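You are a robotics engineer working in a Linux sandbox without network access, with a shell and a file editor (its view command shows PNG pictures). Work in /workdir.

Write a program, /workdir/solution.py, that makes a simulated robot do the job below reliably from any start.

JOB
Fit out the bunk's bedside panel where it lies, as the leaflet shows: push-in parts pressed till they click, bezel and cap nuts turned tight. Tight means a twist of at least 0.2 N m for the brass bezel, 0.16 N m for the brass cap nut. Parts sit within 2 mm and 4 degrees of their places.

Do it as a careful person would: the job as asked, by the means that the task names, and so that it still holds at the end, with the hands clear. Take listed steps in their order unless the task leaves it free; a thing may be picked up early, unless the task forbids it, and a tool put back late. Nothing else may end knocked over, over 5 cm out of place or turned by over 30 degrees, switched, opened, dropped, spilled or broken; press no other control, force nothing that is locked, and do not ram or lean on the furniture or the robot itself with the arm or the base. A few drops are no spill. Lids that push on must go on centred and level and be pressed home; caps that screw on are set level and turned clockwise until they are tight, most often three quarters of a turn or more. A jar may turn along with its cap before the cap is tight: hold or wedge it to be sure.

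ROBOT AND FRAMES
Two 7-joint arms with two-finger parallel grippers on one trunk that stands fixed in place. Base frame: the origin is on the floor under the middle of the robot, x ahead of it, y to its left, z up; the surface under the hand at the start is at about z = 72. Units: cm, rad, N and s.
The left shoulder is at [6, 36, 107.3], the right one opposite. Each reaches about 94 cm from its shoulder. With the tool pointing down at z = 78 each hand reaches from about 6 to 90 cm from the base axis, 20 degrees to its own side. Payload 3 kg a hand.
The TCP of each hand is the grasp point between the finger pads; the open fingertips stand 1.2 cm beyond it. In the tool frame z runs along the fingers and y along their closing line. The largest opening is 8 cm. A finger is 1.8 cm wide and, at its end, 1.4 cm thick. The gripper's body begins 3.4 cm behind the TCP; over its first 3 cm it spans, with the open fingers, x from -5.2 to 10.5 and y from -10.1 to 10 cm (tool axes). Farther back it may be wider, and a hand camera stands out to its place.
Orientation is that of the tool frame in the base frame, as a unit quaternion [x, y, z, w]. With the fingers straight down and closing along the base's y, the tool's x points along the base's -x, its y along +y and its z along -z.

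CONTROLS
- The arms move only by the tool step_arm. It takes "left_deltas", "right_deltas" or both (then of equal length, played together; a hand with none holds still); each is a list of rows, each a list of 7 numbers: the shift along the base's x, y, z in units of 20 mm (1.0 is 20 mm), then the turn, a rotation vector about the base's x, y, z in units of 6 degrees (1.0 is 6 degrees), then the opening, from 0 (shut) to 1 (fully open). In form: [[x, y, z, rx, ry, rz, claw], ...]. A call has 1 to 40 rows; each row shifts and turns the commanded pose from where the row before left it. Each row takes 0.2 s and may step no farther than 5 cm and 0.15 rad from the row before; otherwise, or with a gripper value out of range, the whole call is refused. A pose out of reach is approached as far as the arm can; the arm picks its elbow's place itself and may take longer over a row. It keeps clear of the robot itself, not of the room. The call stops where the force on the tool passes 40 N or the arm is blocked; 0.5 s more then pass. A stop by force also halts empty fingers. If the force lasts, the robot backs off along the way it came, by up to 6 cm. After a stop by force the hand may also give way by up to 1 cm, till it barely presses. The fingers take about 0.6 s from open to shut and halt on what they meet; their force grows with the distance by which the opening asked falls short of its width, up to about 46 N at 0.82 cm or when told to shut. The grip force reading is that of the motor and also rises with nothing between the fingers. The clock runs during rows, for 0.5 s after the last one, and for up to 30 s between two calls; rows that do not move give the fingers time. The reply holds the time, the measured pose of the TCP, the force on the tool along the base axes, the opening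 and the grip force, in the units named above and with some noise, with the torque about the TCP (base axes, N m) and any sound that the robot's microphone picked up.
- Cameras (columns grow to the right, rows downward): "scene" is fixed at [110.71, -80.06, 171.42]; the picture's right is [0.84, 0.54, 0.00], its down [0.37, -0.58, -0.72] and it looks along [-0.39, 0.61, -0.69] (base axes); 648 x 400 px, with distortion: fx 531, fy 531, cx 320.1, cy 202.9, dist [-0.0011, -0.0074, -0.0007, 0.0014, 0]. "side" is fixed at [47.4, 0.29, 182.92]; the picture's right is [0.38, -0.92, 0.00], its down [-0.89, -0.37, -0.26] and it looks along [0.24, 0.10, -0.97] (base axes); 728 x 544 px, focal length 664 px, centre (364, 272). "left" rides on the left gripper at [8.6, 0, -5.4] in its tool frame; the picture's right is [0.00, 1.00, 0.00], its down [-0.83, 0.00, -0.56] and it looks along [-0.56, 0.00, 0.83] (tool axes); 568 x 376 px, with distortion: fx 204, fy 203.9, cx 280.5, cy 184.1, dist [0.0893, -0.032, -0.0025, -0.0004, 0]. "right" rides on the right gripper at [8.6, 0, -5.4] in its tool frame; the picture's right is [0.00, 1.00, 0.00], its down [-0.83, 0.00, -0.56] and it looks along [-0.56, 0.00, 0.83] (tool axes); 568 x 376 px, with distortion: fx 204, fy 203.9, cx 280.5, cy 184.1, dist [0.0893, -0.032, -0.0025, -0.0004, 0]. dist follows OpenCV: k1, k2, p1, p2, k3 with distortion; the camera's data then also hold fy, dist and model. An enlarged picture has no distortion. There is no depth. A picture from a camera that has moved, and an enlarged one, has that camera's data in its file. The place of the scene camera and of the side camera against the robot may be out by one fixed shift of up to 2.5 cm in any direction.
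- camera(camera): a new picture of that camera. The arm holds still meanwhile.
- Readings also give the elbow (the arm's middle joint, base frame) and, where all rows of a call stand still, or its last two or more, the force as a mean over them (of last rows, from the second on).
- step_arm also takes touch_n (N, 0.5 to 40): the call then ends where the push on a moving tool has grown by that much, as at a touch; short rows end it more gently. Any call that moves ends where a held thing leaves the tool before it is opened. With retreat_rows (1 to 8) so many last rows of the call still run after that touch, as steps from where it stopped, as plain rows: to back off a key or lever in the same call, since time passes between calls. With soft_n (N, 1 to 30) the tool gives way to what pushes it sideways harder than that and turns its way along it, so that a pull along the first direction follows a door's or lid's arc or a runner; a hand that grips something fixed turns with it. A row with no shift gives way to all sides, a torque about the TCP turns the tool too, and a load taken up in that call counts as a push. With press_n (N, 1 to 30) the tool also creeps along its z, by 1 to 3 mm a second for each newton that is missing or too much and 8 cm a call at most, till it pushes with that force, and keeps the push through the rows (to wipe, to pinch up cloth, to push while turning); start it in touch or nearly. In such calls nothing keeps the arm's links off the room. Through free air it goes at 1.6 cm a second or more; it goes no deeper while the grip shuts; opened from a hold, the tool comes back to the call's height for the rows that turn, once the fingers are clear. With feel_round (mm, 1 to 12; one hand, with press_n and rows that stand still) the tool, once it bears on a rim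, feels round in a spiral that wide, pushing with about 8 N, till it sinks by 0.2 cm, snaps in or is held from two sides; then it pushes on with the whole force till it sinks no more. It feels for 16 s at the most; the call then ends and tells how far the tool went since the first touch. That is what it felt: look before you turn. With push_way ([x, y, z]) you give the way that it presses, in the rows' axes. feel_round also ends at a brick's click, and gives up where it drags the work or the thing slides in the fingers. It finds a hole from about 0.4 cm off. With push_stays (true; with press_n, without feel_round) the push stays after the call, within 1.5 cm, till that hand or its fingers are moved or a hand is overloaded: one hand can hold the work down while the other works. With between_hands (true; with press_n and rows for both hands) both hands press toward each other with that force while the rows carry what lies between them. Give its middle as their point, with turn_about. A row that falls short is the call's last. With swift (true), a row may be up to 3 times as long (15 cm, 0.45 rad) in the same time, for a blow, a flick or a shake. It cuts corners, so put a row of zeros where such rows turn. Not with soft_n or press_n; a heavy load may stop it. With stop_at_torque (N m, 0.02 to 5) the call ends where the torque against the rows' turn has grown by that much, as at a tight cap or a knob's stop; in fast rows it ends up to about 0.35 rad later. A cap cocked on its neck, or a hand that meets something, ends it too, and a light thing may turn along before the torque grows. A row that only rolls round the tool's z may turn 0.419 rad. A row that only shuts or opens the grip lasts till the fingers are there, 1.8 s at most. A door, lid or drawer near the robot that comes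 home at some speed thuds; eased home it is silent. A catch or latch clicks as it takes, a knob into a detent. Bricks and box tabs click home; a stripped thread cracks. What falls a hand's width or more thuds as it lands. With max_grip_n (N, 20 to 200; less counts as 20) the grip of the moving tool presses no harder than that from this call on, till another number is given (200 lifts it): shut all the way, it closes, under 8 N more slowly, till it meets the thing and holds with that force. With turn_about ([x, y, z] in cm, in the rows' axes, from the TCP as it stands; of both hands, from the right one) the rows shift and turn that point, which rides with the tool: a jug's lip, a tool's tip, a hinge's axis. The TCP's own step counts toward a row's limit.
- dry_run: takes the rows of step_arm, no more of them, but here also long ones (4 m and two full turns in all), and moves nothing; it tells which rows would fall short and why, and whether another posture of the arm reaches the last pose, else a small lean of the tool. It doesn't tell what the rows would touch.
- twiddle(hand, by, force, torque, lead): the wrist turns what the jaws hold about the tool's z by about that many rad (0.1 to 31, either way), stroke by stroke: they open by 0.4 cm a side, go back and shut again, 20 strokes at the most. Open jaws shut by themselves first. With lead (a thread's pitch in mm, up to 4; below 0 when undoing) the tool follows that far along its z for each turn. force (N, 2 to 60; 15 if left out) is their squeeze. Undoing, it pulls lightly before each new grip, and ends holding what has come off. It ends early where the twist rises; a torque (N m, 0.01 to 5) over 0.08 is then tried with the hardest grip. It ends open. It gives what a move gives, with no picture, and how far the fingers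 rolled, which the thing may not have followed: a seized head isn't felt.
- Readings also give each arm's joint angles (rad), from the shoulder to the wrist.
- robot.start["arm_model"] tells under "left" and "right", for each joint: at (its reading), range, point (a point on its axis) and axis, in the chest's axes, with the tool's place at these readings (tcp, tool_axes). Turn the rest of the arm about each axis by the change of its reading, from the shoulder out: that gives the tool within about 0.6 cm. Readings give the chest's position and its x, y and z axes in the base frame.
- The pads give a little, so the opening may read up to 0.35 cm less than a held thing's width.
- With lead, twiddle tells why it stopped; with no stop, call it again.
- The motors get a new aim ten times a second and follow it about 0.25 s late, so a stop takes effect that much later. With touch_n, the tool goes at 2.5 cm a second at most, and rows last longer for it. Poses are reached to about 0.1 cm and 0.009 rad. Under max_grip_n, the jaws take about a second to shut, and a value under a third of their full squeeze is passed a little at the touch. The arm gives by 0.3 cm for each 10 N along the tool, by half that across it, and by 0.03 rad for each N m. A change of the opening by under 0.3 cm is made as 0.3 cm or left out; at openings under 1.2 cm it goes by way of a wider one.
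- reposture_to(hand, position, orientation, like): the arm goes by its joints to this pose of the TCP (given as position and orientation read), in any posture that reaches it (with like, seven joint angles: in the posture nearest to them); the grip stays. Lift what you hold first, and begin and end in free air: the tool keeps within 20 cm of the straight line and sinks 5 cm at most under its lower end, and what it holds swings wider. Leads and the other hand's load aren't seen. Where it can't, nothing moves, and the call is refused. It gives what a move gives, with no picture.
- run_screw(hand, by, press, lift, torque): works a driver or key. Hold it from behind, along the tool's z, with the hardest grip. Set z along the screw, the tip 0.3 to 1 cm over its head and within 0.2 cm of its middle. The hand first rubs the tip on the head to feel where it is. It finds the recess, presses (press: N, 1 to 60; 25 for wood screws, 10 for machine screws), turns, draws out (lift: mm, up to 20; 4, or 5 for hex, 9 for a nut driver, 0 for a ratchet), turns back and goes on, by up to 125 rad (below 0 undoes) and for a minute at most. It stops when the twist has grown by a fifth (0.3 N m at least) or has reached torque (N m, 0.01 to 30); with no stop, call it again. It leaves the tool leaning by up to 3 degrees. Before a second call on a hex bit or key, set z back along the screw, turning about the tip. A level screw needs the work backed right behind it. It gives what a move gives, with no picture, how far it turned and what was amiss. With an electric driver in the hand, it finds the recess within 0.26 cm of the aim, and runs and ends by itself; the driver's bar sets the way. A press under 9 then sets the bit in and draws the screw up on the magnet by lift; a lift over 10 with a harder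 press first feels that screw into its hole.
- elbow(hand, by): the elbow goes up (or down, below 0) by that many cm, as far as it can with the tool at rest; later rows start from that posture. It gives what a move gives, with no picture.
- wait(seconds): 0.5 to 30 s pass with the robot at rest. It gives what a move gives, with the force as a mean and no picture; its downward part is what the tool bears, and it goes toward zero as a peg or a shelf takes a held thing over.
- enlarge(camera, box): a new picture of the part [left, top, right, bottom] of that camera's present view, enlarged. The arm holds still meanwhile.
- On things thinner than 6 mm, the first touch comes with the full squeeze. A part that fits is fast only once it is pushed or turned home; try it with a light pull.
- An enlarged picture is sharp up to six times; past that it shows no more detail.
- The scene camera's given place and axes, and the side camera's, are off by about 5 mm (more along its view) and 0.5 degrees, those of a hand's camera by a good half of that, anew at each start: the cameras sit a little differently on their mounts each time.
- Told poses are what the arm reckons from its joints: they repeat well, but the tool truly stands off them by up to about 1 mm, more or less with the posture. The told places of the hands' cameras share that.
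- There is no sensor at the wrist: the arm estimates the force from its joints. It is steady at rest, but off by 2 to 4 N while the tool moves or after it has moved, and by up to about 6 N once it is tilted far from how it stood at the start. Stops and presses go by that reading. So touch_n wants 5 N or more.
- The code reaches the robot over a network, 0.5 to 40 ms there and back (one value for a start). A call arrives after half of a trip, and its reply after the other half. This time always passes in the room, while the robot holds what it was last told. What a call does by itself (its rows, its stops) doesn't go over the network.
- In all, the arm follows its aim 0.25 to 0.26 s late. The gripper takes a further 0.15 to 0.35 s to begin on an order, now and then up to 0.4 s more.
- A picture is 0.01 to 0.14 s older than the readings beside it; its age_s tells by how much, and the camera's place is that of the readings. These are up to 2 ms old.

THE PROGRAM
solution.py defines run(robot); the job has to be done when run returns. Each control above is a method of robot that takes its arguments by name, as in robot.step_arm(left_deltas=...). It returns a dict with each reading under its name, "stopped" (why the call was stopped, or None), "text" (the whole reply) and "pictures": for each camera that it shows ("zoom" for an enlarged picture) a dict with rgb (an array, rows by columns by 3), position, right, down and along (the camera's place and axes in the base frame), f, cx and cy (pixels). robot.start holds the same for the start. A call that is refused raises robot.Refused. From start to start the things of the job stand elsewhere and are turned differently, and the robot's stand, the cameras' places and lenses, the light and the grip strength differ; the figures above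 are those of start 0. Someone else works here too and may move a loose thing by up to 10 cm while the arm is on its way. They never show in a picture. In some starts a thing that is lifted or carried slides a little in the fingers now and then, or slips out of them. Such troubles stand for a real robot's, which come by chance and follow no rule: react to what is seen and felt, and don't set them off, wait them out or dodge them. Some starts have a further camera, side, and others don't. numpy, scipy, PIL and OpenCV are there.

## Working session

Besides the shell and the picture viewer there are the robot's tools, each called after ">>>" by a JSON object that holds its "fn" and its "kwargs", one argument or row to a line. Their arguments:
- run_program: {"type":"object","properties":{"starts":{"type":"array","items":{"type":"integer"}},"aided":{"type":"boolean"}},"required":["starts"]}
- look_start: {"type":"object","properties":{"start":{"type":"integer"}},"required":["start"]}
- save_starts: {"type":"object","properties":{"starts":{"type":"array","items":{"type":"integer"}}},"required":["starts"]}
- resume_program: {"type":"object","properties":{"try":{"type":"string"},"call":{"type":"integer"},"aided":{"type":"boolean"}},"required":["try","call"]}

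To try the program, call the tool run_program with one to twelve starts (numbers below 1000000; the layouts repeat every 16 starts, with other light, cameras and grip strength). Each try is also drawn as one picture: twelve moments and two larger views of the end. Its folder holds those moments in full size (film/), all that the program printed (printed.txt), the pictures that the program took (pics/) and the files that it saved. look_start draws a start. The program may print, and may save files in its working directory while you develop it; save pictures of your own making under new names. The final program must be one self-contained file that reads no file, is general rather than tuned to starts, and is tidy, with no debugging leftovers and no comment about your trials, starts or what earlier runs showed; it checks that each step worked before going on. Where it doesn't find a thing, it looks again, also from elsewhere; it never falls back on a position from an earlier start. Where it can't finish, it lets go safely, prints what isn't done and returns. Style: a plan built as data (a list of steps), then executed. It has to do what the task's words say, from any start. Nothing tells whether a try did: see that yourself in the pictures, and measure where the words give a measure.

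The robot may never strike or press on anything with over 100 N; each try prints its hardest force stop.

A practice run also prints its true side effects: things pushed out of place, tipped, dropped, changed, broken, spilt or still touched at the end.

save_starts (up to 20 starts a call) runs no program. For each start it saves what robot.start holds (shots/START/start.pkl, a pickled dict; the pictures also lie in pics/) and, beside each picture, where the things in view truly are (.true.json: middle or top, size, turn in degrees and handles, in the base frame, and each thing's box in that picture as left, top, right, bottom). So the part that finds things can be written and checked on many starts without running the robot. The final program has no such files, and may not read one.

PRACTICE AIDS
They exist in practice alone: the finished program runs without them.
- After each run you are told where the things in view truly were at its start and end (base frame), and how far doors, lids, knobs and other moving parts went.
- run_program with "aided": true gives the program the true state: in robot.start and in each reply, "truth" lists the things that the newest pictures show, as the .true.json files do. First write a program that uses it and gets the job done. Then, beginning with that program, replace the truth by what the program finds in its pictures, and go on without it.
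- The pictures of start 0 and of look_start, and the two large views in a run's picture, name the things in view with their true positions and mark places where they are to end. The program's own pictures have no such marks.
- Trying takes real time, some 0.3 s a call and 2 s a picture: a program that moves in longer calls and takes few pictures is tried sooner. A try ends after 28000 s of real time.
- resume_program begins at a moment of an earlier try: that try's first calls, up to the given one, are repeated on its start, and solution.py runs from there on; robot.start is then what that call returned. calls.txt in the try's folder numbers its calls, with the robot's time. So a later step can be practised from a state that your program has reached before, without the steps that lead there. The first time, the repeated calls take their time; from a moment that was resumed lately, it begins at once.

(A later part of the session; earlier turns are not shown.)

```bash
cd /workdir; cat src/i_fitting.py; cat dev/hooks.py dev/r_all.py dev/build.sh dev/tr.sh dev/seg.sh dev/show.py dev/lib.py
```

```text
# ------------------------------------------------------------------ fitting

LIGHTLY, FIRMLY = ({"push_way": [0, 0, -1], "soft_n": soft} for soft in (3, 6))
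ENTERED = 0.33  # from this depth on, a part is past the lead-in of its hole


class Fitting(Hands):
    """Puts parts into their seats and makes them fast."""

    @property
    def clicked(self):
        return self.catches[-1:] == [True]

    @property
    def unlatched(self):
        return self.catches[-1:] == [False]

    def enter(self, arm, move):
        """Lowers the held part into its hole with a light touch; gives whether the hand has room to go all the way."""
        place, part = move.place, arm.held
        for _ in range(3):
            tool = self.line_up(arm, move) @ inv(arm.grip)
            (room,), _ = Heights(self.world, [part]).room(arm, tool[None], move.width, move.width)
            if place.travel + room < place.hold - 0.25:
                raise Trouble(f"the {part.name} cannot be put in with this grip")
            lowest = raised(tool, max(-room - 0.1, 0))
            pushed = place.step and place.step.how == "click" and room > -0.3
            enough = tool[2, 3] + place.travel - (ENTERED if pushed else 0.8 * place.hold)
            for attempt in (lambda: arm.go(lowest, stride=0.4, touch_n=8),
                            lambda: arm.stay(8, press_n=8, **LIGHTLY),
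                            lambda: arm.go(pose((*arm.pose[:2, 3], lowest[2, 3]), tool[:3, :3]), stride=0.4, touch_n=8),
                            lambda: arm.stay(4, press_n=10, feel_round=3, push_way=[0, 0, -1])):
                attempt()
                if not arm.gripping:
                    raise Trouble(f"the {part.name} slipped out of the fingers")
                if arm.pose[2, 3] < enough:
                    return room > -0.3
            self.ease(arm)
            self.reach(arm, raised(arm.pose, max(tool[2, 3] + place.travel + 1 - arm.pose[2, 3], 1)))
        raise Trouble(f"the {part.name} did not go into its hole")

    @staticmethod
    def ease(arm):
        """Takes the push off, so that the arm does not spring when it lets go."""
        arm.stay(6, press_n=3, **LIGHTLY)

    def push(self, arm, ramp=0.15):
        """Presses straight down, ever harder, until a click is heard, and eases off again."""
        circle = [0.12 * (turn(Z, a) @ X) for a in range(0, 720, 60)] + [0 * X]
        for attempt in (lambda: arm.stay(9, press_n=20, **FIRMLY),
                        lambda: arm.stay(6, press_n=30, **FIRMLY),
                        lambda: arm.follow([shifted(arm.pose, d) for d in circle], press_n=30, push_way=[0, 0, -1]),
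                        lambda: arm.go(raised(arm.pose, -3 * ramp), stride=ramp, rest=3)):
            if not self.clicked:
                attempt()
        self.ease(arm)

    def lay(self, arm, goal):
        """Presses the held part down gently until it is at its height or sinks no more."""
        for force in (8, 8, 12):
            if arm.held.pose[2, 3] > goal[2, 3] + 0.1:
                arm.stay(10, press_n=force, **LIGHTLY)
        self.ease(arm)

    def pressing(self, part, step):
        """The cost, the arm and the pose in which fingertips best press on a part in its seat."""
        height, opening = step.press
        top, options = apply(self.world.panel.pose @ step.seat, (0, 0, height)), []
        heights = Heights(self.world, [part])
        for arm, yaw, tilt in itertools.product(self.arms, range(0, 360, 30 if part.kind.round else 180), (0, 12, -12)):
            tool = pointing(top + 1.2 * Z, heading(part.pose[:3, 0]) + yaw, tilt)
            (room,), (crowding,) = heights.room(arm, tool[None], opening, opening)
            cost = arm.posture(tool).cost + crowding + 0.2 * abs(tilt) + 20 * max(-room, 0) + 0.5 * arm.parked
            options.append((cost, arm, tool))
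        return min(options, key=lambda option: option[0])

    def press_home(self, part, step, ramp=0.15):
        """Presses a part that stands in its hole with the fingertips; gives the arm that did it."""
        _, arm, tool = self.pressing(part, step)
        above = raised(tool, max(apply(part.pose, (0, 0, step.press[0]))[2] + 2.2 - tool[2, 3], 1.0))
        self.travel(arm, above, step.press[1])
        arm.go(raised(tool, -0.1), stride=0.4, touch_n=8)
        if step.how == "click" or self.unlatched:
            self.push(arm, ramp)
        else:
            arm.stay(10, press_n=12, **FIRMLY)
            self.ease(arm)
        self.reach(arm, raised(tool, 4))
        return arm

    def latch_again(self, spot):
        """Presses on the fitted parts near a spot until the catch that was heard to let go has taken again."""
        near = [(part, part.step) for part in self.world.parts
                if part.fitted and part.step.press and norm(part.middle - spot) < 7]
        for cost, part, step in sorted(((self.pressing(*pair)[0], *pair) for pair in near), key=lambda row: row[0]):
            if self.unlatched and cost < 12:
                self.press_home(part, step)

    def tighten(self, arm, part, move):
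        """Turns a part that stands on its thread until it is tight."""
        step, home = move.place.step, move.goal @ inv(arm.grip)
        arm.held, part.pose = None, move.goal
        for _ in range(9):
            loose = self.unlatched
            reply = arm.call("twiddle", hand=arm.name, by=31, force=20, torque=1.5 * step.torque, lead=step.pitch)
            arm.asked, height = move.gap, arm.pose[2, 3] - home[2, 3]
            if "rose to the torque" in reply["text"]:
                if height < 0.35:
                    return
                arm.call("twiddle", hand=arm.name, by=-3, force=20, torque=1.5 * step.torque, lead=-step.pitch)
            elif loose and self.unlatched:
                self.let_go(arm, part, move.gap)
                self.latch_again(part.middle)
                self.travel(arm, raised(home, 0.3), move.gap)
            elif height < -0.25:
                arm.stay(4, move.gap)
                self.reach(arm, raised(arm.pose, -height))
        self.let_go(arm, part, move.gap)
        raise DeadEnd(f"the {part.name} does not get tight")

    def seated(self, arm, part, step):
        """Looks at a part that was let go at its seat, and corrects its pose; gives whether it is down."""
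        world = self.world
        self.reach(arm, raised(arm.pose, 2), OPEN)
        seat = min(Place(world.panel.pose @ step.seat, step=step).poses(part.kind), key=lambda T: norm(T - part.pose).sum())
        view = arm.zoom(np.vstack([apply(T, part.shape.corners) for T in (seat, part.pose)]), 1.5)
        correction = self.check_place(view, world.panel, seat[:3, 3], 0.1)
        others = [body.at(correction @ body.pose) for body in world.bodies([part])]
        down, loose = (Fitter([view], [part.at(correction @ T)], others, pose(T[:3, 3]), twist_spread(*sigma)).best()
                       for T, sigma in ((seat, ((0.03, 0.03, 0.15), (1, 1, 0.5))), (part.pose, ((0.15, 0.15, 0.5), 3))))
        if down.quality > 0.4 and down.twist[2] < 0.25 and down.evidence > loose.evidence - 0.1 * down.length:
            part.pose = seat
            return True
        if loose.quality < 0.35:
            raise Trouble(f"the {part.name} is not in its seat")
        part.pose = inv(correction) @ loose.move @ correction @ part.pose
        return False

    def fit(self, arm, move):
        """Puts the held part into its seat and makes it fast; gives whether it is."""
        part, step = arm.held, move.place.step
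        self.catches.clear()
        all_the_way = self.enter(arm, move)
        if step.how == "screw":
            self.tighten(arm, part, move)
            self.let_go(arm, part, move.gap)
            if not self.seated(arm, part, step):
                raise DeadEnd(f"the {part.name} got tight before it was down")
            return True
        if all_the_way:
            self.push(arm) if step.how == "click" else self.lay(arm, move.goal)
        self.let_go(arm, part, move.gap)
        for ramp in (0.15, 0.3, 0.45):
            if self.seated(arm, part, step) and (self.clicked or step.how == "lay"):
                return True
            arm = self.press_home(part, step, ramp)
        down = self.seated(arm, part, step)
        if down and step.how == "click" and not self.clicked:
            print(f"The {part.name} is down, but no click was heard.")
        return down


class Assembly(Fitting):
    """Works through the plan, and starts a step afresh where it goes wrong."""

    def next_move(self, step):
        """The move to make for a step, and the part to make it with."""
        parts = self.find(step.part)
        options = [(move, part) for part in parts if (move := Planner(self.world, self.arms, part, step).plan())]
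        if not options:
            for part in parts:
                part.forget()
            raise Trouble(f"there is no way to grip the {step.part}")
        return min(options, key=lambda option: option[0].cost)

    def make_room(self, steps):
        """A move that takes a part of a later step out of a place where the first step would shut it in."""
        world = self.world
        coming = [Body(step.part, KINDS[step.part].shape, "", world.panel.pose @ step.seat) for step in steps]
        for part in world.loose():
            n = [step.part for step in steps].index(part.name)
            if n and part.pose is not None and norm(part.middle - coming[0].middle) < 28:
                before, after = (Planner(world, self.arms, part, steps[n], coming[:k]) for k in (0, 1))
                if not after.can_grip() and before.can_grip():
                    move = Planner(world, self.arms, part, steps[n], coming[:n]).plan(aside=True)
                    if move:
                        return move, part
        return None

    def carry(self, part, move):
        """Makes one move; gives whether the part is home after it."""
        if not self.pick(part, move):
            return False
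        if move.place.step:
            part.step = move.place.step if self.fit(move.arm, move) else None
        elif move.place.host:
            self.enter(move.arm, move)
            self.lay(move.arm, move.goal)
            self.let_go(move.arm, part, move.gap)
            part.pose = move.goal
        else:
            self.put_down(move.arm, move)
        return part.fitted

    def recover(self, part, move):
        """Gets the hand free after a trouble: puts down what it still holds, or else looks for the part anew."""
        arm = move.arm
        arm.stay(3)
        if arm.held and arm.gripping:
            self.reach(arm, raised(arm.pose, 2))
            self.put_down(arm, Planner(self.world, self.arms, part, PLAN[0]).somewhere(move))
            return
        arm.held = None
        arm.stay(3, max(arm.asked, move.gap))
        part.forget()
        self.reach(arm, raised(arm.pose, 8))
        arm.stay(2, OPEN)
        self.take_stock(arm.wide())

    def complete(self, steps):
        """Does the first of these steps."""
        trouble = None
        for _ in range(16):
            try:
                if self.unfinished:
                    self.recover(*self.unfinished)
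                self.unfinished = None
                move, part = self.make_room(steps) or self.next_move(steps[0])
                self.unfinished = part, move
                home, self.unfinished = self.carry(part, move), None
                if home:
                    return self.latch_again(part.middle)
            except Trouble as latest:
                if isinstance(latest, DeadEnd) or str(latest) == str(trouble) and not self.unfinished:
                    raise
                trouble = latest
        raise trouble or Trouble(f"the {steps[0].part} does not stay in its seat")

    def stand_back(self):
        """Puts down what is still held and takes both hands away."""
        with suppress(Trouble):
            if self.unfinished:
                self.recover(*self.unfinished)
        for arm in self.busy_first:
            with suppress(Trouble):
                self.park(arm)


def run(robot):
    assembly, todo = Assembly(robot), list(PLAN)
    try:
        assembly.survey()
        while todo:
            assembly.complete(todo)
            del todo[0]
    except (Trouble, robot.Refused) as trouble:
        print(f"Stopped, because {trouble}. Not fitted: {', '.join(step.part for step in todo)}.")
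    else:
        print("The panel is fitted out.")
    assembly.stand_back()


# ===== DEV HOOKS =====
import pickle as _pickle, time as _time, os as _os, traceback as _tb
from PIL import Image as _Image
np.set_printoptions(precision=2, suppress=True, linewidth=200)
DEV = dict(n=0, calls=0, bench=None, tag='', verbose=True)
_print = print
_logf = open('log.txt', 'w', buffering=1)
def log(*a): _print(*a, file=_logf)
def print(*a): _print(*a); log(*a)
def _f(T): return f"{T[:3,3]} y{swing_and_yaw(T)[1]:.1f} t{-np.degrees(np.arcsin(np.clip(T[2,0],-1,1))):.1f} r{np.degrees(np.arcsin(np.clip(T[2,1],-1,1))):.1f}"
_call = Arm.call
def _logged(self, control, **k):
    r = _call(self, control, **k); DEV['calls'] += 1
    opts = {a: b for a, b in k.items() if not a.endswith('deltas')}
    rows = len(k.get(self.name + '_deltas', []))
    extra = [l.replace("the commanded pose now lies on the row's line, as far along as the tool got","").replace("the force on the tool changed by as much as was asked","TOUCH") for l in r["text"].split("\n") if not l.split(":")[0].strip().startswith(("left_", "right_", "chest", "clock", "left joints", "right joints", "stops so far"))]
    if control != 'enlarge' or 'heard' in r['text']: log(f"   #{DEV['calls']} {r['clock']:.0f}s {self.name[0]} {control[:4]}{rows} {opts or ''} -> {_f(self.pose)} w{self.opening:.2f} F{self.read('contact_force')} M{self.read('wrist_torque')}", '|'.join(extra)[:420])
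    return r
Arm.call = _logged
_picture = Arm.picture
def _saved(self, box):
    v = _picture(self, box); DEV['n'] += 1; v.number = DEV['n']
    name = f"v{DEV['n']:03d}"
    _Image.fromarray(v.rgb).save(name + '.png')
    w = DEV['bench'].world
    _pickle.dump(dict(arm=self.name, focal=v.focal, centre=v.centre, tool=v.tool, opening=self.opening, mount=self.mount, table_rgb=self.table_rgb,
                      held=w.parts.index(self.held) if self.held else None, grip=self.grip, table_z=w.table_z, tag=DEV['tag'],
                      fixtures={k: getattr(w, k).pose for k in ('panel', 'jig', 'rack', 'block', 'leaflet')},
                      parts=[(p.pose, p.fitted) for p in w.parts], truth=self.readings.get('truth')), open(name + '.pkl', 'wb'))
    log(f"   #{DEV['calls']} {name} {self.name[0]} zoom{v.focal/204:.1f} {DEV['tag']}")
    return v
Arm.picture = _saved
_best = Fitter.best
def _best_logged(self):
    f = _best(self)
    if DEV['verbose']: log(f"      fit {[b.name for b in self.bodies][:2]} views{[getattr(v,'number',0) for v in self.views]} shift{f.twist[:3]} turn{np.degrees(f.twist[3:6])} q{f.quality:.2f} len{f.length:.0f}", f.twist[6:9] if len(f.twist) > 6 else '')
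    return f
Fitter.best = _best_logged
_identify = identify
def identify(scan, blob, names):
    DEV['verbose'] = False; t = _time.process_time()
    m = _identify(scan, blob, names); DEV['verbose'] = True
    log(f"      identify {list(HUES)[blob.hue]} {blob.area:.0f} at{blob.middle}:", m and f"{m.name} {apply(m.pose, KINDS[m.name].shape.middle)} up{m.pose[2,:3]} x{heading(m.pose[:3,0]):.0f} z{heading(m.pose[:3,2]):.0f} score{m.score:.1f} cover{m.cover:.2f} q{m.quality:.2f} sight{m.in_sight:.2f} good={m.good}", f"{_time.process_time()-t:.1f}s")
    return m
_init = Bench.__init__
def _init_logged(self, robot):
    _init(self, robot); DEV['bench'] = self
Bench.__init__ = _init_logged
def dump_state(bench, name):
    w = bench.world
    _pickle.dump(dict(calls=DEV['calls'], n=DEV['n'], table_z=w.table_z, fixtures={k: getattr(w, k).pose for k in ('panel', 'jig', 'rack', 'block', 'leaflet')},
        parts=[(p.pose, p.fitted) for p in w.parts], readings={k: v for k, v in bench.arms[0].readings.items() if k != 'pictures'},
        arms=[{k: getattr(a, k) for k in ('lens', 'told_offset', 'mount', 'table_rgb', 'asked', 'parked', 'shoulder', 'name', 'side')} for a in bench.arms]), open(name + '.state', 'wb'))
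    log('STATE', name, 'after call', DEV['calls'])
def load_state(cls, robot, path):
    d = _pickle.load(open(path, 'rb')); b = cls.__new__(cls); b.world = w = World(); b.arms = []; b.catches = []; b.unfinished = None; w.table_z = d['table_z']
    DEV.update(calls=d['calls'], n=d['n'], bench=b)
    for k, T in d['fixtures'].items(): getattr(w, k).pose = T
    for p, (T, f) in zip(w.parts, d['parts']): p.pose, p.step = T, min([s for s in PLAN if s.part == p.name], key=lambda s: norm((w.panel.pose @ s.seat - T)[:3, 3])) if f else None
    for a in d['arms']:
        arm = Arm.__new__(Arm); arm.__dict__.update(a, robot=robot, readings=d['readings'], catches=b.catches, held=None, grip=None); b.arms.append(arm)
    return b
def list_parts(w):
    for k in ('panel', 'rack', 'block', 'leaflet'): T = getattr(w, k).pose; log('  ', k, T[:3, 3], round(float(heading(T[:3, 0])), 1))
    for p in w.parts: log('  ', p.name, None if p.pose is None else f"{p.middle} up{p.pose[2,:3]} x{heading(p.pose[:3,0]):.0f} z{heading(p.pose[:3,2]):.0f}")
def describe(m,p):
    return f"{m.arm.name[0]} g{m.grasp[:3,3]} w{m.width:.2f} | {_f(p.pose@m.grasp)} -> {'SEAT' if m.place.step else 'block' if m.place.host else 'put'} {_f(m.goal@m.grasp)} cost {m.cost:.1f}{' ROUGH' if m.rough else ''}"
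def do_steps(b, first, last=18):
    for n in range(first, last): b.complete(PLAN[n:])
def _wrap(cls, name, before=None, after=None):
    f = getattr(cls, name)
    def g(self, *a, **k):
        if before: before(self, *a, **k)
        try: r = f(self, *a, **k)
        except Trouble as t:
            if not getattr(t, 'seen', False): log('TROUBLE in', name, ':', t); t.seen = True
            raise
        if after: after(self, r, *a, **k)
        return r
    setattr(cls, name, g)
def _inpanel(self, part):
    T = inv(self.world.panel.pose) @ part.pose
    return f"{T[:3,3]} tilt{angle_between(T[:3,2],Z):.1f}"
_wrap(Assembly, 'carry', before=lambda s, part, move: log('MOVE', part.name, describe(move, part)))
_wrap(Assembly, 'sight', after=lambda s, r, arm, part, *a: part.kind.mistakes and log('      doubts', part.doubts))
_wrap(Assembly, 'enter', after=lambda s, r, arm, move: log('      entered', _inpanel(s, arm.held), 'room', r))
_wrap(Assembly, 'let_go', before=lambda s, arm, part, gap: log('      let go at', _inpanel(s, part)))
_wrap(Assembly, 'fit', after=lambda s, r, *a: log('FITTED', r))
_wrap(Assembly, 'recover', before=lambda s, *a: log('RECOVER'))
def truth(b, *names):
    r = b.arms[0].robot.camera(camera='scene'); DEV['calls'] += 1
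    log('   TRUE', '; '.join(f"{t['name']} {t['centre']} yaw{t['yaw']} tilt{t['tilt']} z{t['foot_top_z']}" for t in r.get('truth', []) if any(n in t['name'] for n in names)), [l for l in r['text'].split('\n') if 'heard' in l] or '')
    return r
_wrap(Assembly, 'complete', before=lambda s, steps: log('=== STEP', 18 - len(steps), steps[0].part, f"cpu{_time.process_time():.0f}"), after=lambda s, r, steps: dump_state(s, f's{19 - len(steps)}'))
_wrap(Assembly, 'survey', after=lambda s, r: (list_parts(s.world), dump_state(s, 's0')))
_wrap(Assembly, 'seated', after=lambda s, r, arm, part, step: log('      seated', r, _inpanel(s, part), s.catches))
_wrap(Assembly, 'press_home', before=lambda s, part, *a: log('PRESS', part.name))
_wrap(Assembly, 'next_move')
_wrap(Assembly, 'find', before=lambda s, name: all(p.pose is None for p in s.world.loose(name)) and log('SEARCH', name))
_wrap(Part, 'forget', before=lambda p: p.pose is not None and log('FORGET', p.name, p.middle))
_run = run
def run(robot):
    try: _run(robot)
    except Exception: print(_tb.format_exc()[-900:])
    L = open('log.txt').read().split('\n')
    _print(f"calls {DEV['calls']} pics {DEV['n']} cpu {_time.process_time():.0f}", {k: sum(k in l for l in L) for k in ('MOVE', 'TROUBLE', 'SEARCH', 'PRESS', 'heard: pop', 'at 40 N')})
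#!/bin/bash
# dev build: sources + hooks + a runner
cd /workdir; if [ "$1" == final ]; then cat src/*.py > solution.py; else cat src/*.py dev/hooks.py "$@" > solution.py; fi; python -m py_compile solution.py && rm -rf __pycache__; wc -l solution.py
#!/bin/bash
# troubles of a run with what led to them: tr.sh 023_start3 [before] [max]
grep -B${2:-3} "TROUBLE" runs/$1/log.txt | sed "s/ M\[[^]]*\]//; s/'push_way': \[0, 0, -1\]//; s/  */ /g; s/the commanded pose.*//" | cut -c1-250 | head -${3:-40}
#!/bin/bash
# seg.sh run 'pattern' before after [width]: the log round the first match
n=$(grep -n -m1 "$2" runs/$1/log.txt | cut -d: -f1); sed -n "$((n-$3>0?n-$3:1)),$((n+$4))p" runs/$1/log.txt | sed "s/ M\[[^]]*\]//; s/'push_way': \[0, 0, -1\]//; s/  */ /g; s/the commanded pose.*//" | cut -c1-${5:-220}
"""python show.py run cols n n n ... : saved views with the believed world drawn in"""
from lib import *
ims=[]
for a in sys.argv[3:]:
    run,n=(a.split(':') if ':' in a else (sys.argv[1],a)); raw=n.endswith('r'); n=int(n.rstrip('r'))
    v,w=load_view(run,n); ims.append(overlay(v,[] if raw else w.bodies()))
sheet(ims,'/tmp/a.png',int(sys.argv[2]))
"""development helpers: load the modules into one namespace, load saved pictures"""
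import glob, pickle, json, sys, time
from types import SimpleNamespace
from PIL import Image
for _f in sorted(glob.glob('/workdir/src/*.py')):
    exec(compile(open(_f).read(), _f, 'exec'), globals())
np.set_printoptions(precision=3, suppress=True, linewidth=170)
YC=[6.5,16.5,6.5,-8.5,6.5,-8.5,-13.5,6.5,1.5,-8.5,-3.5,-3.5,-3.5,-3.5,-3.5,1.5]
def start_of(s): return pickle.load(open(f'/workdir/shots/{s}/start.pkl','rb'))
def fake_arms(s):
    D=start_of(s); out={}
    for h in ('left','right'):
        out[h]=SimpleNamespace(name=h,mount=MOUNT.copy(),opening=8,told_offset=D[h+'_position']-(camera_pose(D['pictures'][h])@inv(MOUNT))[:3,3],white=np.ones(3))
    return out
def old_view(f,arms):
    d=pickle.load(open(f+'.pkl','rb')); d['rgb']=np.array(Image.open(f+'.png').convert('RGB')); a=arms[d['cam']]; a.opening=d[d['cam']+'_w']
    v=View(d,a); v.name=f.split('/')[-1]; return v
def truth_of(s):
    out=[]
    for c in ('scene','side','left','right'):
        try: T=json.load(open(f'/workdir/shots/{s}/pics/000_{c}.true.json'))['things']
        except FileNotFoundError: continue
        for t in T:
            if not any(u['name']==t['name'] and u['centre']==t['centre'] for u in out): out.append(t)
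    return out
def true_pose(t):
    k=KINDS[t['name']]; R=turn(Z,t['yaw'])@(turn(Y,-90) if t['tilt']>45 else np.eye(3))
    z=t['foot_top_z'][0]-(k.shape.hull@R.T)[:,2].min()
    return pose([*(np.array(t['centre'])-R@k.shape.middle)[:2],z],R)
def overlay(view,bodies,others=(),scale=1,text=''):
    im=cv2.resize((255*(view.rgb/255.)**0.75).astype(np.uint8),None,fx=scale,fy=scale)
    for b in bodies:
        e=Edges(view,[b],[o for o in [*others,*bodies] if o is not b])
        if not len(e.points): continue
        uv,n,_=e.project(inv(view.camera)); off,cl=view.seek(uv,n,1.5)
        for u,o,c in zip(uv,off,cl): cv2.circle(im,tuple(np.round((u+.5)*scale-.5).astype(int)),1 if view.scale(b.middle)*scale>20 else 0,(0,255,0) if c>.3 and abs(o)<1.3 else (255,0,0),-1)
    cv2.putText(im,text or getattr(view,'name',''),(3,12),0,0.42,(255,255,0)); return im
def sheet(ims,out,cols=3):
    h,w=ims[0].shape[:2]; ims=[cv2.resize(i,(w,h)) for i in ims]; cols=min(cols,len(ims))
    while len(ims)%cols: ims.append(ims[0]*0)
    Image.fromarray(np.vstack([np.hstack(ims[i:i+cols]) for i in range(0,len(ims),cols)])).save(out)
def load_view(run,n,mount=None):
    """a saved view of a run, with the world as the program believed it then"""
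    f=glob.glob(f'/workdir/runs/{run}*/v{n:03d}.pkl')[0]; d=pickle.load(open(f,'rb'))
    arm=SimpleNamespace(name=d['arm'],mount=d['mount'] if mount is None else mount,opening=d['opening'],told_offset=np.zeros(3),table_rgb=d['table_rgb'],grip=d['grip'])
    cam=d['tool']@MOUNT
    v=View(dict(rgb=np.array(Image.open(f[:-4]+'.png').convert('RGB')),f=d['focal'],cx=d['centre'][0]+.5,cy=d['centre'][1],position=cam[:3,3],right=cam[:3,0],down=cam[:3,1],along=cam[:3,2]),arm)
    v.name=f"{run} v{n} {d['tag']}"; v.d=d; w=World(); w.table_z=d['table_z']
    for k,T in d['fixtures'].items(): getattr(w,k).pose=T
    for p,(T,fit) in zip(w.parts,d['parts']): p.pose,p.step=T,(PLAN[w.parts.index(p)] if fit else None)
    v.held=None if d['held'] is None else w.parts[d['held']]
    if v.held: v.held.pose=v.tool@d['grip']
    return v,w
```

```bash
cd /workdir; cat src/c_vision.py src/d_world.py
```

```text
# ------------------------------------------------------------------ seeing

MOUNT = pose((8.6, 0, -5.4), np.array([Y, unit([-0.8276, 0, -0.5614]), unit([-0.5614, 0, 0.8276])]).T)
FINGER = [(Shape(box(1.9, 1.55, -0.7, 1.25)), pose((0, 0.72, 0))),
          (Shape(box(2.2, 1.15, -1.4, 1.2)), pose((0, 1.65, -1.55), turn(X, 29))),
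          (Shape(box(2.4, 2.0, -3.6, -2.2)), pose((0, 1.95, 0)))]
PALM = Shape(box(4.6, 20.4, -10.5, -3.3))

# Log of red to green, of blue to green and of green, against the table's: the mean, then the spread.
HUES = {"table": ((0.0, 0.0, -0.1), (0.04, 0.035, 0.5)), "black": ((0.15, 0.12, -0.8), (0.05, 0.05, 0.5)),
        "white": ((0.16, 0.08, 0.5), (0.05, 0.05, 0.35)), "wood": ((0.3, -0.14, 0.3), (0.05, 0.05, 0.4)),
        "brown": ((0.37, -0.03, -0.15), (0.06, 0.05, 0.35)), "brass": ((0.33, -0.65, 0.0), (0.1, 0.25, 0.6)),
        "orange": ((0.8, -0.45, -0.3), (0.2, 0.25, 0.6)), "blue": ((-0.15, 0.5, -0.4), (0.13, 0.16, 0.6))}
# How far a hue in the picture speaks for a thing of a colour; hues that are not named speak against it.
SHOWS = {"black": {"black": 1, "white": -0.3}, "white": {"white": 1, "black": 0.2},
         "metal": {"white": 1, "brass": 1, "wood": 0.5, "black": 0.2, "table": -0.1},
         "wood": {"wood": 1, "brown": 0.3, "brass": 0}, "brown": {"brown": 1, "wood": -0.2, "black": -0.3},
         "brass": {"brass": 1, "wood": 0.3, "white": 0}, "orange": {"orange": 1, "brown": 0},
         "blue": {"blue": 1, "black": 0}, "table": {"table": 1},
         "rack": {"black": 1, "wood": 0.3, "brown": 0.3, "white": 0, "brass": 0},
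         "panel": {"wood": 1, "white": 0, "brown": 0, "brass": 0},
         "paper": {"white": 1, "wood": 0.5, "black": 0.5, "brown": 0.3, "brass": 0.3}}
SPEAKS = {colour: np.array([hues.get(hue, -1) for hue in HUES], np.float32) for colour, hues in SHOWS.items()}


def camera_pose(picture):
    axes = np.array([picture["right"], picture["down"], picture["along"]]).T
    return pose(picture["position"], Rotation.from_matrix(axes).as_matrix())


def sample(image, uv):
    uv = uv.astype(np.float32)
    return cv2.remap(image, uv[..., 0], uv[..., 1], cv2.INTER_LINEAR, borderMode=cv2.BORDER_REPLICATE)


class View:
    """A picture of a hand's camera, with the place of the hand and of its fingers."""

    def __init__(self, picture, arm):
        self.arm, self.rgb, self.focal = arm, picture["rgb"], picture["f"]
        self.centre = np.array([picture["cx"] - 0.5, picture["cy"]])
        self.size = np.array(self.rgb.shape[1::-1])
        self.tool = shifted(camera_pose(picture) @ inv(MOUNT), arm.told_offset)
        sides = [self.tool @ pose(R=turn(Z, a)) @ pose(arm.opening / 2 * Y) for a in (0, 180)]
        self.hand = [Body("hand", shape, "hand", side @ T) for side in sides for shape, T in FINGER]
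        self.hand.append(Body("hand", PALM, "hand", self.tool))

    @property
    def camera(self):
        return self.tool @ self.arm.mount

    @property
    def eye(self):
        return self.camera[:3, 3]

    def pixel(self, P):
        """The pixels of points given in the camera's frame."""
        return P[..., :2] / np.maximum(P[..., 2:], 0.1) * self.focal + self.centre

    def project(self, P):
        return self.pixel(apply(inv(self.camera), P))

    def within(self, uv, margin=4):
        return ((uv > margin) & (uv < self.size - 1 - margin)).all(-1)

    def rays(self, uv):
        return unit(np.c_[(uv - self.centre) / self.focal, np.ones(len(uv))]) @ self.camera[:3, :3].T

    def on_level(self, uv, z):
        """Where the rays of pixels meet a height."""
        rays = self.rays(np.atleast_2d(uv))
        return self.eye + rays * (z - self.eye[2]) / np.minimum(rays[:, 2:], -1e-3)

    def scale(self, P):
        """Pixels to the centimetre at a point."""
        return self.focal / max(apply(inv(self.camera), P)[2], 3.0)

    def sees(self, P, bodies):
        """Which points lie in the picture with nothing before them."""
        seen = self.within(self.project(P))
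        rays, reach = unit(P - self.eye), norm(P - self.eye)
        for body in [*bodies, *self.hand]:
            if seen.any():
                seen[seen] = body.cast(self.eye, rays[seen]) > reach[seen] - 0.05
        return seen

    @cached_property
    def levels(self):
        """The picture at full, half, quarter and eighth size."""
        images = [self.rgb.astype(np.float32)]
        for _ in range(3):
            images.append(cv2.pyrDown(images[-1]))
        return [cv2.GaussianBlur(images[0], (0, 0), 1.0), *images[1:]]

    @cached_property
    def grain(self):
        """The steps in colour that noise and texture alone make, at each level."""
        return [0.5 + np.median(norm(image[1:] - image[:-1])) for image in self.levels]

    @cached_property
    def flows(self):
        """How clearly an edge runs at each pixel, as a vector of twice the angle of its normal."""
        flows = []
        for image, grain in zip(self.levels, self.grain):
            gy, gx = np.gradient(image, axis=(0, 1))
            flow = np.dstack([(gx * gx - gy * gy).sum(2), (2 * gx * gy).sum(2)])
            flow /= (gx * gx + gy * gy).sum(2, keepdims=True) + (4 * grain) ** 2
            flows.append(cv2.GaussianBlur(flow, (0, 0), 0.7))
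        return flows

    @cached_property
    def hues(self):
        """How likely each hue is at each pixel of the half-size picture."""
        r, g, b = np.moveaxis(np.log((self.levels[1] / self.arm.table_rgb + 0.07) / 1.07), 2, 0)
        features = np.dstack([r - g, b - g, g])
        odds = np.dstack([(1 + (((features - mean) / sigma) ** 2).sum(2) / 6) ** -4.5 / np.prod(sigma)
                          for mean, sigma in HUES.values()])
        return (odds / odds.sum(2, keepdims=True)).astype(np.float32)

    def seek(self, uv, normal, blur):
        """For points on edges: how far along its normal each finds an edge, and how clear that is."""
        level = int(np.clip(np.log2(blur / 2.5), 0, 3))
        size, steps = 2 ** level, np.arange(-2.5 * blur / 2 ** level - 1.5, 2.5 * blur / 2 ** level + 1.6, 0.5)
        line = uv[:, None] / size + steps[:, None] * normal[:, None]
        tangent = normal[:, None, ::-1] * [1, -1]
        profile = sum(sample(self.levels[level], line + k * tangent) for k in (-2, -1, 0, 1, 2)) / 5
        slope = norm(profile[:, 2:] - profile[:, :-2])
        before, here, after, steps = slope[:, :-2], slope[:, 1:-1], slope[:, 2:], steps[2:-2]
        peaks = here * (here >= before) * (here > after)
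        best = np.arange(len(uv)), np.argmax(np.sqrt(peaks) * np.exp(-0.5 * (steps * size / blur) ** 2), 1)
        bend = np.minimum(before[best] - 2 * here[best] + after[best], -1e-6)
        offset = size * (steps[best[1]] + np.clip(0.25 * (before[best] - after[best]) / bend, -0.5, 0.5))
        return offset, np.clip((peaks[best] / self.grain[level] - 1.0) / 2.5, 0, 1)


class Edges:
    """The edges of some bodies that a view should show, in the camera's frame."""

    def __init__(self, view, bodies, others):
        points, tangents = [], []
        for body in bodies:
            P, D = body.shape.outline(apply(inv(body.pose), view.eye))
            points.append(apply(body.pose, P))
            tangents.append(D @ body.pose[:3, :3].T * body.shape.spacing)
        P, D = np.vstack(points), np.vstack(tangents)
        seen = view.sees(P, [*bodies, *others])
        self.view, self.points, self.ends = view, P[seen], P[seen] + 0.01 * D[seen]

    def project(self, to_camera):
        """Pixels, normals and lengths in the picture."""
        uv = self.view.pixel(apply(to_camera, self.points))
        step = self.view.pixel(apply(to_camera, self.ends)) - uv
        return uv, unit(step[..., ::-1] * [-1, 1]), 100 * norm(step)


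@dataclass
class Fit:
    """How bodies have to move to lie on the edges in some pictures, and how well they then do."""
    move: np.ndarray
    twist: np.ndarray
    length: float       # pixels of edge that should show
    found: float        # pixels of edge that do
    doubt: np.ndarray   # what is left of the spread of the twist

    @property
    def quality(self):
        return self.found / (self.length + 20)

    @property
    def evidence(self):
        return self.found - 0.35 * self.length


def twist_spread(shift, degrees):
    return np.r_[np.broadcast_to(shift, 3), np.radians(np.broadcast_to(degrees, 3))] + 1e-6


class Fitter:
    """Moves bodies together, by a twist in a given frame, until their edges lie on those of the pictures.

    With twelve spreads instead of six, the camera's mount is fitted as well.
    """

    def __init__(self, views, bodies, others, frame, sigma):
        self.views, self.bodies, self.others, self.frame, self.sigma = views, bodies, others, frame, sigma
        self.scale = max(view.scale(frame[:3, 3]) for view in views)
        self.lever = min(max(body.shape.radius for body in bodies), 12.0)

    def move(self, twist):
        return self.frame @ motion(twist[..., :6]) @ inv(self.frame)

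    def to_camera(self, view, twist, since):
        camera = view.camera @ motion(twist[6:]) if len(self.sigma) > 6 else view.camera
        return inv(camera) @ self.move(twist) @ inv(self.move(since))

    def edges(self, twist):
        bodies = [body.at(self.move(twist) @ body.pose) for body in self.bodies]
        return [e for e in (Edges(view, bodies, self.others) for view in self.views) if len(e.points)]

    def unsure(self, sigma):
        """How many pixels edges may be off at such a spread."""
        return self.scale * np.hypot(sigma[:3].max(), 0.7 * self.lever * sigma[3:6].max())

    def settle(self, twist, blur):
        """Least squares on the nearest edges, looked for ever more narrowly."""
        blurs = np.r_[np.geomspace(np.clip(blur, 2, 30), 1.5, 7), 1.5, 1.5]
        steps = 1e-4 * np.eye(len(twist))
        for i, blur in enumerate(blurs):
            if i % 3 == 0:
                since, edges = twist, self.edges(twist)
            normal, side, length, found = np.diag(self.sigma ** -2), -twist / self.sigma ** 2, 0, 0
            for edge in edges:
                uv, n, pixels = edge.project(self.to_camera(edge.view, twist, since))
                offset, clear = edge.view.seek(uv, n, blur)
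                moved = np.array([self.to_camera(edge.view, twist + step, since) for step in steps])
                J = ((edge.view.pixel(apply(moved, edge.points)) - uv) * n).sum(2) / 1e-4
                weight = clear * np.minimum(pixels / (3 * blur), 1) / (1 + (offset / (0.7 * blur)) ** 2) ** 2
                weight *= 60 / (60 + weight.sum())  # errors along one edge are not independent
                normal = normal + J * weight @ J.T / blur ** 2
                side = side + J @ (weight * offset) / blur ** 2
                length += pixels.sum()
                found += (pixels * clear * np.exp(-0.5 * (offset / 1.3) ** 2)).sum()
            twist = twist + np.linalg.solve(normal, side)
        return Fit(self.move(twist), twist, length, found, np.sqrt(np.diag(np.linalg.inv(normal))))

    def flow(self, edges, twists, blur):
        """How well the edges run along those of the pictures for each of many twists."""
        level, total = int(np.clip(np.log2(blur / 1.5), 0, 3)), 0
        for edge in edges:
            to_camera = inv(edge.view.camera)
            _, n, pixels = edge.project(to_camera)
            some = slice(None, None, len(n) // 200 + 1)
            uv = edge.view.pixel(apply(to_camera @ self.move(twists), edge.points[some]))
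            wanted = np.c_[n[:, 0] ** 2 - n[:, 1] ** 2, 2 * n[:, 0] * n[:, 1]] * pixels[:, None]
            total = total + (sample(edge.view.flows[level], uv / 2 ** level) * wanted[some]).sum((1, 2))
        return total + np.zeros(len(twists))

    def guesses(self, count=3):
        """The most promising of many twists drawn from the spread."""
        random, edges = np.random.default_rng(0), self.edges(np.zeros(6))
        blur, sigma = self.unsure(self.sigma) / 3, self.sigma * 1.3
        twists = random.normal(size=(1500, 6)) * sigma
        scores, best = self.flow(edges, twists, blur), []
        for _ in range(count):
            twist = twists[np.argmax(scores)]
            scores[norm((twists - twist)[:, :3] / sigma[:3]) < 0.7] = -np.inf
            for shrink in (3, 6):
                near = twist + random.normal(size=(250, 6)) * sigma / shrink
                twist = near[np.argmax(self.flow(edges, near, blur * 2 / shrink))]
            best.append(twist)
        return best

    def best(self):
        blur = self.unsure(self.sigma)
        fits = [self.settle(np.zeros(len(self.sigma)), blur)]
        if len(self.sigma) == 6 and blur > 3:
            fits += [self.settle(twist, blur / 4) for twist in self.guesses()]
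        return max(fits, key=lambda fit: fit.evidence - 0.01 * fit.length * ((fit.twist / self.sigma) ** 2).sum() / 2)


# --------------------------------------------------- what is known to be where

@dataclass(eq=False)
class Part(Body):
    kind: Kind = None
    step: Step = None  # the step of the plan in which it was fitted
    doubts: float = 0.0  # how much speaks for each of the ways in which it may have been mistaken
    failures: list = field(default_factory=list)  # the tool's poses in which gripping it failed
    last_seen: np.ndarray = None

    @property
    def fitted(self):
        return self.step is not None

    def forget(self):
        if self.pose is not None:
            self.last_seen, self.pose, self.doubts = self.middle, None, 0.0


class World:
    def __init__(self):
        self.table_z = 72.0
        self.panel = Body("panel", PANEL, "panel")
        self.leaflet = Body("leaflet", LEAFLET, "paper")
        self.rack, self.block = Body("rack", RACK, "rack"), Body("peg block", BLOCK, "black")
        self.jig = Body("jig", JIG, "black")
        self.parts = [Part(step.part, KINDS[step.part].shape, KINDS[step.part].colour, kind=KINDS[step.part])
                      for step in PLAN]

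    @property
    def fixtures(self):
        return [b for b in (self.panel, self.jig, self.rack, self.block, self.leaflet) if b.pose is not None]

    def bodies(self, but=()):
        return [b for b in self.fixtures + self.parts if b.pose is not None and b not in but]

    def loose(self, name=None):
        return [p for p in self.parts if not p.fitted and name in (None, p.name)]

    def set_panel(self, T):
        self.panel.pose, self.jig.pose = T, raised(T, -PANEL_HEIGHT)
        self.table_z = self.jig.pose[2, 3]


class Scan:
    """A view held against the bodies that are known: what it shows that they do not explain."""

    def __init__(self, view, world, but=()):
        self.view, self.world, self.known = view, world, world.bodies(but)
        rows, columns = view.hues.shape[:2]
        self.uv = 2 * grid(range(rows), range(columns))[:, ::-1]
        rays = view.rays(self.uv)
        depths = np.array([(world.table_z - view.eye[2]) / np.minimum(rays[:, 2], -1e-3)]
                          + [body.cast(view.eye, rays) for body in self.known + view.hand])
        self.depth = depths.min(0).reshape(rows, columns).astype(np.float32)
        self.hits = view.eye + self.depth[..., None] * rays.reshape(rows, columns, 3)
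        label = depths.argmin(0).reshape(rows, columns)
        colours = ["table"] + [body.colour for body in self.known + view.hand]
        pixels = view.focal / np.median(self.depth) / 2
        self.kernel = np.ones((2 * int(0.2 * pixels + 1) + 1,) * 2, np.uint8)
        self.blind = self.grown(label > len(self.known))
        for i, body in enumerate(self.known, 1):
            if body is world.leaflet:
                self.blind |= self.grown(label == i)
            if body is world.panel:
                self.blind |= (label == i) & (self.hits[..., 2] < body.pose[2, 3] - 0.15)
        expected = np.zeros(view.hues.shape, bool)
        for colour in set(colours) - {"hand"}:
            expected |= self.grown(np.equal(colours, colour)[label])[..., None] & (SPEAKS[colour] > 0)
        self.odd = view.hues * ~expected * ~self.blind[..., None]
        self.open_table = label == 0

    def grown(self, mask):
        return cv2.dilate(mask.astype(np.uint8), self.kernel) > 0

    @cached_property
    def on_table(self):
        """The pixels that show the table or what stands on it."""
        x, y = self.hits[..., 0], self.hits[..., 1]
        green = (self.view.hues[..., 0] > 0.8) & (x > 35) & (x < 120) & (abs(y) < 90) & ~self.blind
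        _, label, stats, _ = cv2.connectedComponentsWithStats(green.astype(np.uint8), connectivity=4)
        large = green & (stats[label, cv2.CC_STAT_AREA] > 0.1 * stats[1:, cv2.CC_STAT_AREA].max(initial=0))
        mask = (~self.open_table).astype(np.uint8)
        if large.any():
            cv2.fillConvexPoly(mask, cv2.convexHull(cv2.findNonZero(large.astype(np.uint8))), 1)
        return cv2.erode(mask, np.ones((3, 3), np.uint8)) > 0

    def blobs(self, colours):
        """Unexplained patches that things of these colours could make, the largest first."""
        found = []
        for hue in {hue for colour in colours for hue in np.flatnonzero(SPEAKS[colour] == 1)[:1]}:
            mask = (self.odd[..., hue] > 0.5) & self.on_table
            count, label = cv2.connectedComponents(cv2.morphologyEx(mask.astype(np.uint8), cv2.MORPH_CLOSE,
                                                                    self.kernel))
            for i in range(1, count):
                where = (label == i) & mask
                area = ((2 * self.depth[where] / self.view.focal) ** 2).sum()
                if area > 0.9:
                    found.append(Blob(hue, area, self.uv[where.ravel()], self.hits[where]))
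        return sorted(found, key=lambda blob: -blob.area)

    def silhouette(self, body, count=700):
        """Points that fill a body's outline, points just around it, and the area that each stands for."""
        uv = self.view.project(apply(body.pose, body.shape.corners))
        step = np.sqrt(np.prod(np.ptp(uv, axis=0)) / count)
        us, vs = (np.arange(low - 2 * step, high + 2 * step, step) for low, high in zip(uv.min(0), uv.max(0)))
        rays = self.view.rays(grid(us, vs))
        depth = body.cast(self.view.eye, rays).reshape(len(us), len(vs)).astype(np.float32)
        inside = np.isfinite(depth)
        beside = cv2.erode(np.minimum(depth, 1e4), np.ones((5, 5), np.uint8))
        around = (beside < 1e3) & (cv2.dilate(inside.astype(np.uint8), np.ones((3, 3), np.uint8)) == 0)
        return (self.view.eye + rays[inside.ravel()] * depth[inside, None],
                self.view.eye + rays[around.ravel()] * beside[around, None],
                (step / self.view.scale(body.middle)) ** 2)

    def support(self, colour):
        """For each pixel: how it speaks for a thing of that colour, how much of it is new, and its depth."""
        speaks = SPEAKS[colour]
        new = self.odd @ np.maximum(speaks, 0) * self.on_table
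        return np.dstack([new + self.view.hues @ np.minimum(speaks, 0) * ~self.blind, new, self.depth])

    def cover(self, body, support, shifts=np.zeros((1, 3)), count=700):
        """For each shift of a body: the area that speaks for it, the area in sight, and the whole area."""
        inside, around, area = self.silhouette(body, count)
        P = np.vstack([inside, around])[None] + shifts[:, None]
        uv = self.view.project(P)
        speaks, new, depth = np.moveaxis(sample(support, uv / 2), 2, 0)
        seen = self.view.within(uv, 0) & (norm(P - self.view.eye) < depth + 0.3)
        n = len(inside)
        score = (speaks * seen)[:, :n].sum(1) - 0.5 * (new * seen)[:, n:].sum(1)
        return score * area, seen[:, :n].sum(1) * area, n * area

    def shows(self, part):
        """Whether a part is at its place, or None where too little of that place is in sight."""
        if not self.view.within(self.view.project(part.middle)):
            return None
        inside = self.silhouette(part)[0]
        seen = self.view.sees(inside, [body for body in self.known if body is not part])
        if seen.mean() < 0.7:
            return None
        speaks = self.view.hues @ np.maximum(SPEAKS[part.colour], 0)
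        return sample(speaks, self.view.project(inside[seen])[None] / 2).mean() > 0.2


@dataclass
class Blob:
    hue: int
    area: float
    uv: np.ndarray
    behind: np.ndarray  # the points of the known surfaces that its pixels hide

    @property
    def middle(self):
        return self.behind.mean(0)

    def levels(self, world):
        """The heights of the surfaces that it may lie on."""
        tops = [world.panel.pose[2, 3]] + [b.pose[2, 3] + b.shape.high[2] for b in (world.rack, world.block)]
        shares = [(np.abs(self.behind[:, 2] - z) < 0.03).mean() for z in tops]
        return [z for z, share in zip([*tops, world.table_z], [*shares, 1.2 - sum(shares)]) if share > 0.3]


@dataclass
class Match:
    name: str
    pose: np.ndarray
    score: float
    cover: float = 0.0
    quality: float = 0.0
    in_sight: float = 0.0

    @property
    def good(self):
        return self.quality > 0.4 and self.cover > 0.25 and self.in_sight > 0.55


def settle_lying(views, body, others, shift=0.2, degrees=3.0, lift=0.04, lean=0.3):
    """Fits a body that lies on a level surface."""
    frame = pose(body.middle)
    return Fitter(views, [body], others, frame, twist_spread((shift, shift, lift), (lean, lean, degrees))).best()


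def candidates(scan, blob, name):
    """The best few ways in which a kind of part covers a blob."""
    kind, view = KINDS[name], scan.view
    support, found = scan.support(kind.colour), []
    for z, (i, rest) in itertools.product(blob.levels(scan.world), enumerate(kind.rests)):
        spots = view.on_level(blob.uv, z + apply(rest, kind.shape.middle)[2])[:, :2]
        centre = spots.mean(0)
        reach = np.clip(np.ptp(spots, axis=0) / 2 - 0.3 * kind.shape.radius, 0.8, 5)
        step = max(0.27, np.sqrt(np.prod(reach) / 40))
        shifts = grid(*[spread(-r, r, step) for r in reach], [0])
        spins = kind.round and abs(rest[2, 2]) > 0.99
        yaws = [0] if spins else np.arange(0, 360, 15 if kind.shape.radius < 4 else 6)
        ways = []
        for yaw in yaws:
            body = Body(name, kind.shape, kind.colour, placed(*centre, z, yaw) @ rest)
            scores = scan.cover(body, support, shifts, 250)[0]
            ways.append((scores.max(), yaw, shifted(body.pose, shifts[scores.argmax()])))
        for _ in range(4):
            if ways:
                score, yaw, T = max(ways, key=lambda way: way[0])
                found.append(Match(name, T, score))
                ways = [way for way in ways if abs(wrapped(way[1] - yaw)) > 60]
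    return found


def judged(scan, match):
    """A candidate after its edges were fitted, with a score of edges and colour together."""
    kind, view = KINDS[match.name], scan.view
    body = Body(match.name, kind.shape, kind.colour, match.pose)
    fit = settle_lying([view], body, scan.known, 0.25, 5.0)
    body.pose = fit.move @ body.pose
    (area,), (seen,), whole = scan.cover(body, scan.support(kind.colour))
    usual = angle_between(body.pose[2, :3], kind.rests[0][2, :3]) < 20
    score = fit.evidence / view.scale(body.middle) + 1.5 * area + 1.0 * usual
    return Match(match.name, body.pose, score, area / (seen + 0.1), fit.quality, seen / (whole + 0.1))


def identify(scan, blob, names):
    """The kind of part and the pose that explain a blob best."""
    found = [match for name in names if SPEAKS[KINDS[name].colour][blob.hue] == 1
             for match in candidates(scan, blob, name)]
    tried = []
    for match in sorted(found, key=lambda match: -match.score):
        first = all(other.name != match.name for other in tried)
        if match.score > 0.4 and len(tried) < 14 and (first or match.score > 0.7 * tried[0].score):
            tried.append(match)
    return max((judged(scan, match) for match in tried), key=lambda match: match.score, default=None)


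def find_large(scans, body, z, xs, ys, yaws):
    """The pose within these bounds at which the outline of a large body takes in most of its colour."""
    supports = [cv2.pyrDown(scan.support(body.colour)[..., 0]) for scan in scans]

    def taken_in(place):
        corners, total = apply(placed(*place[:2], z, place[2]), body.shape.corners), 0
        for scan, support in zip(scans, supports):
            outline = cv2.convexHull(np.clip(4 * scan.view.project(corners), -1e5, 1e5).astype(np.int32))
            total += np.vdot(cv2.fillConvexPoly(np.zeros_like(support), outline, 1, shift=4), support)
        return total

    best = max(grid(spread(*xs, 2), spread(*ys, 2), spread(*yaws, 6)), key=taken_in)
    for size in (1, 1, 0.5, 0.5, 0.25):
        best = max(best + size * grid([0, -1, 1], [0, -1, 1], [0, -3, 3]), key=taken_in)
    return placed(*best[:2], z, best[2])
```

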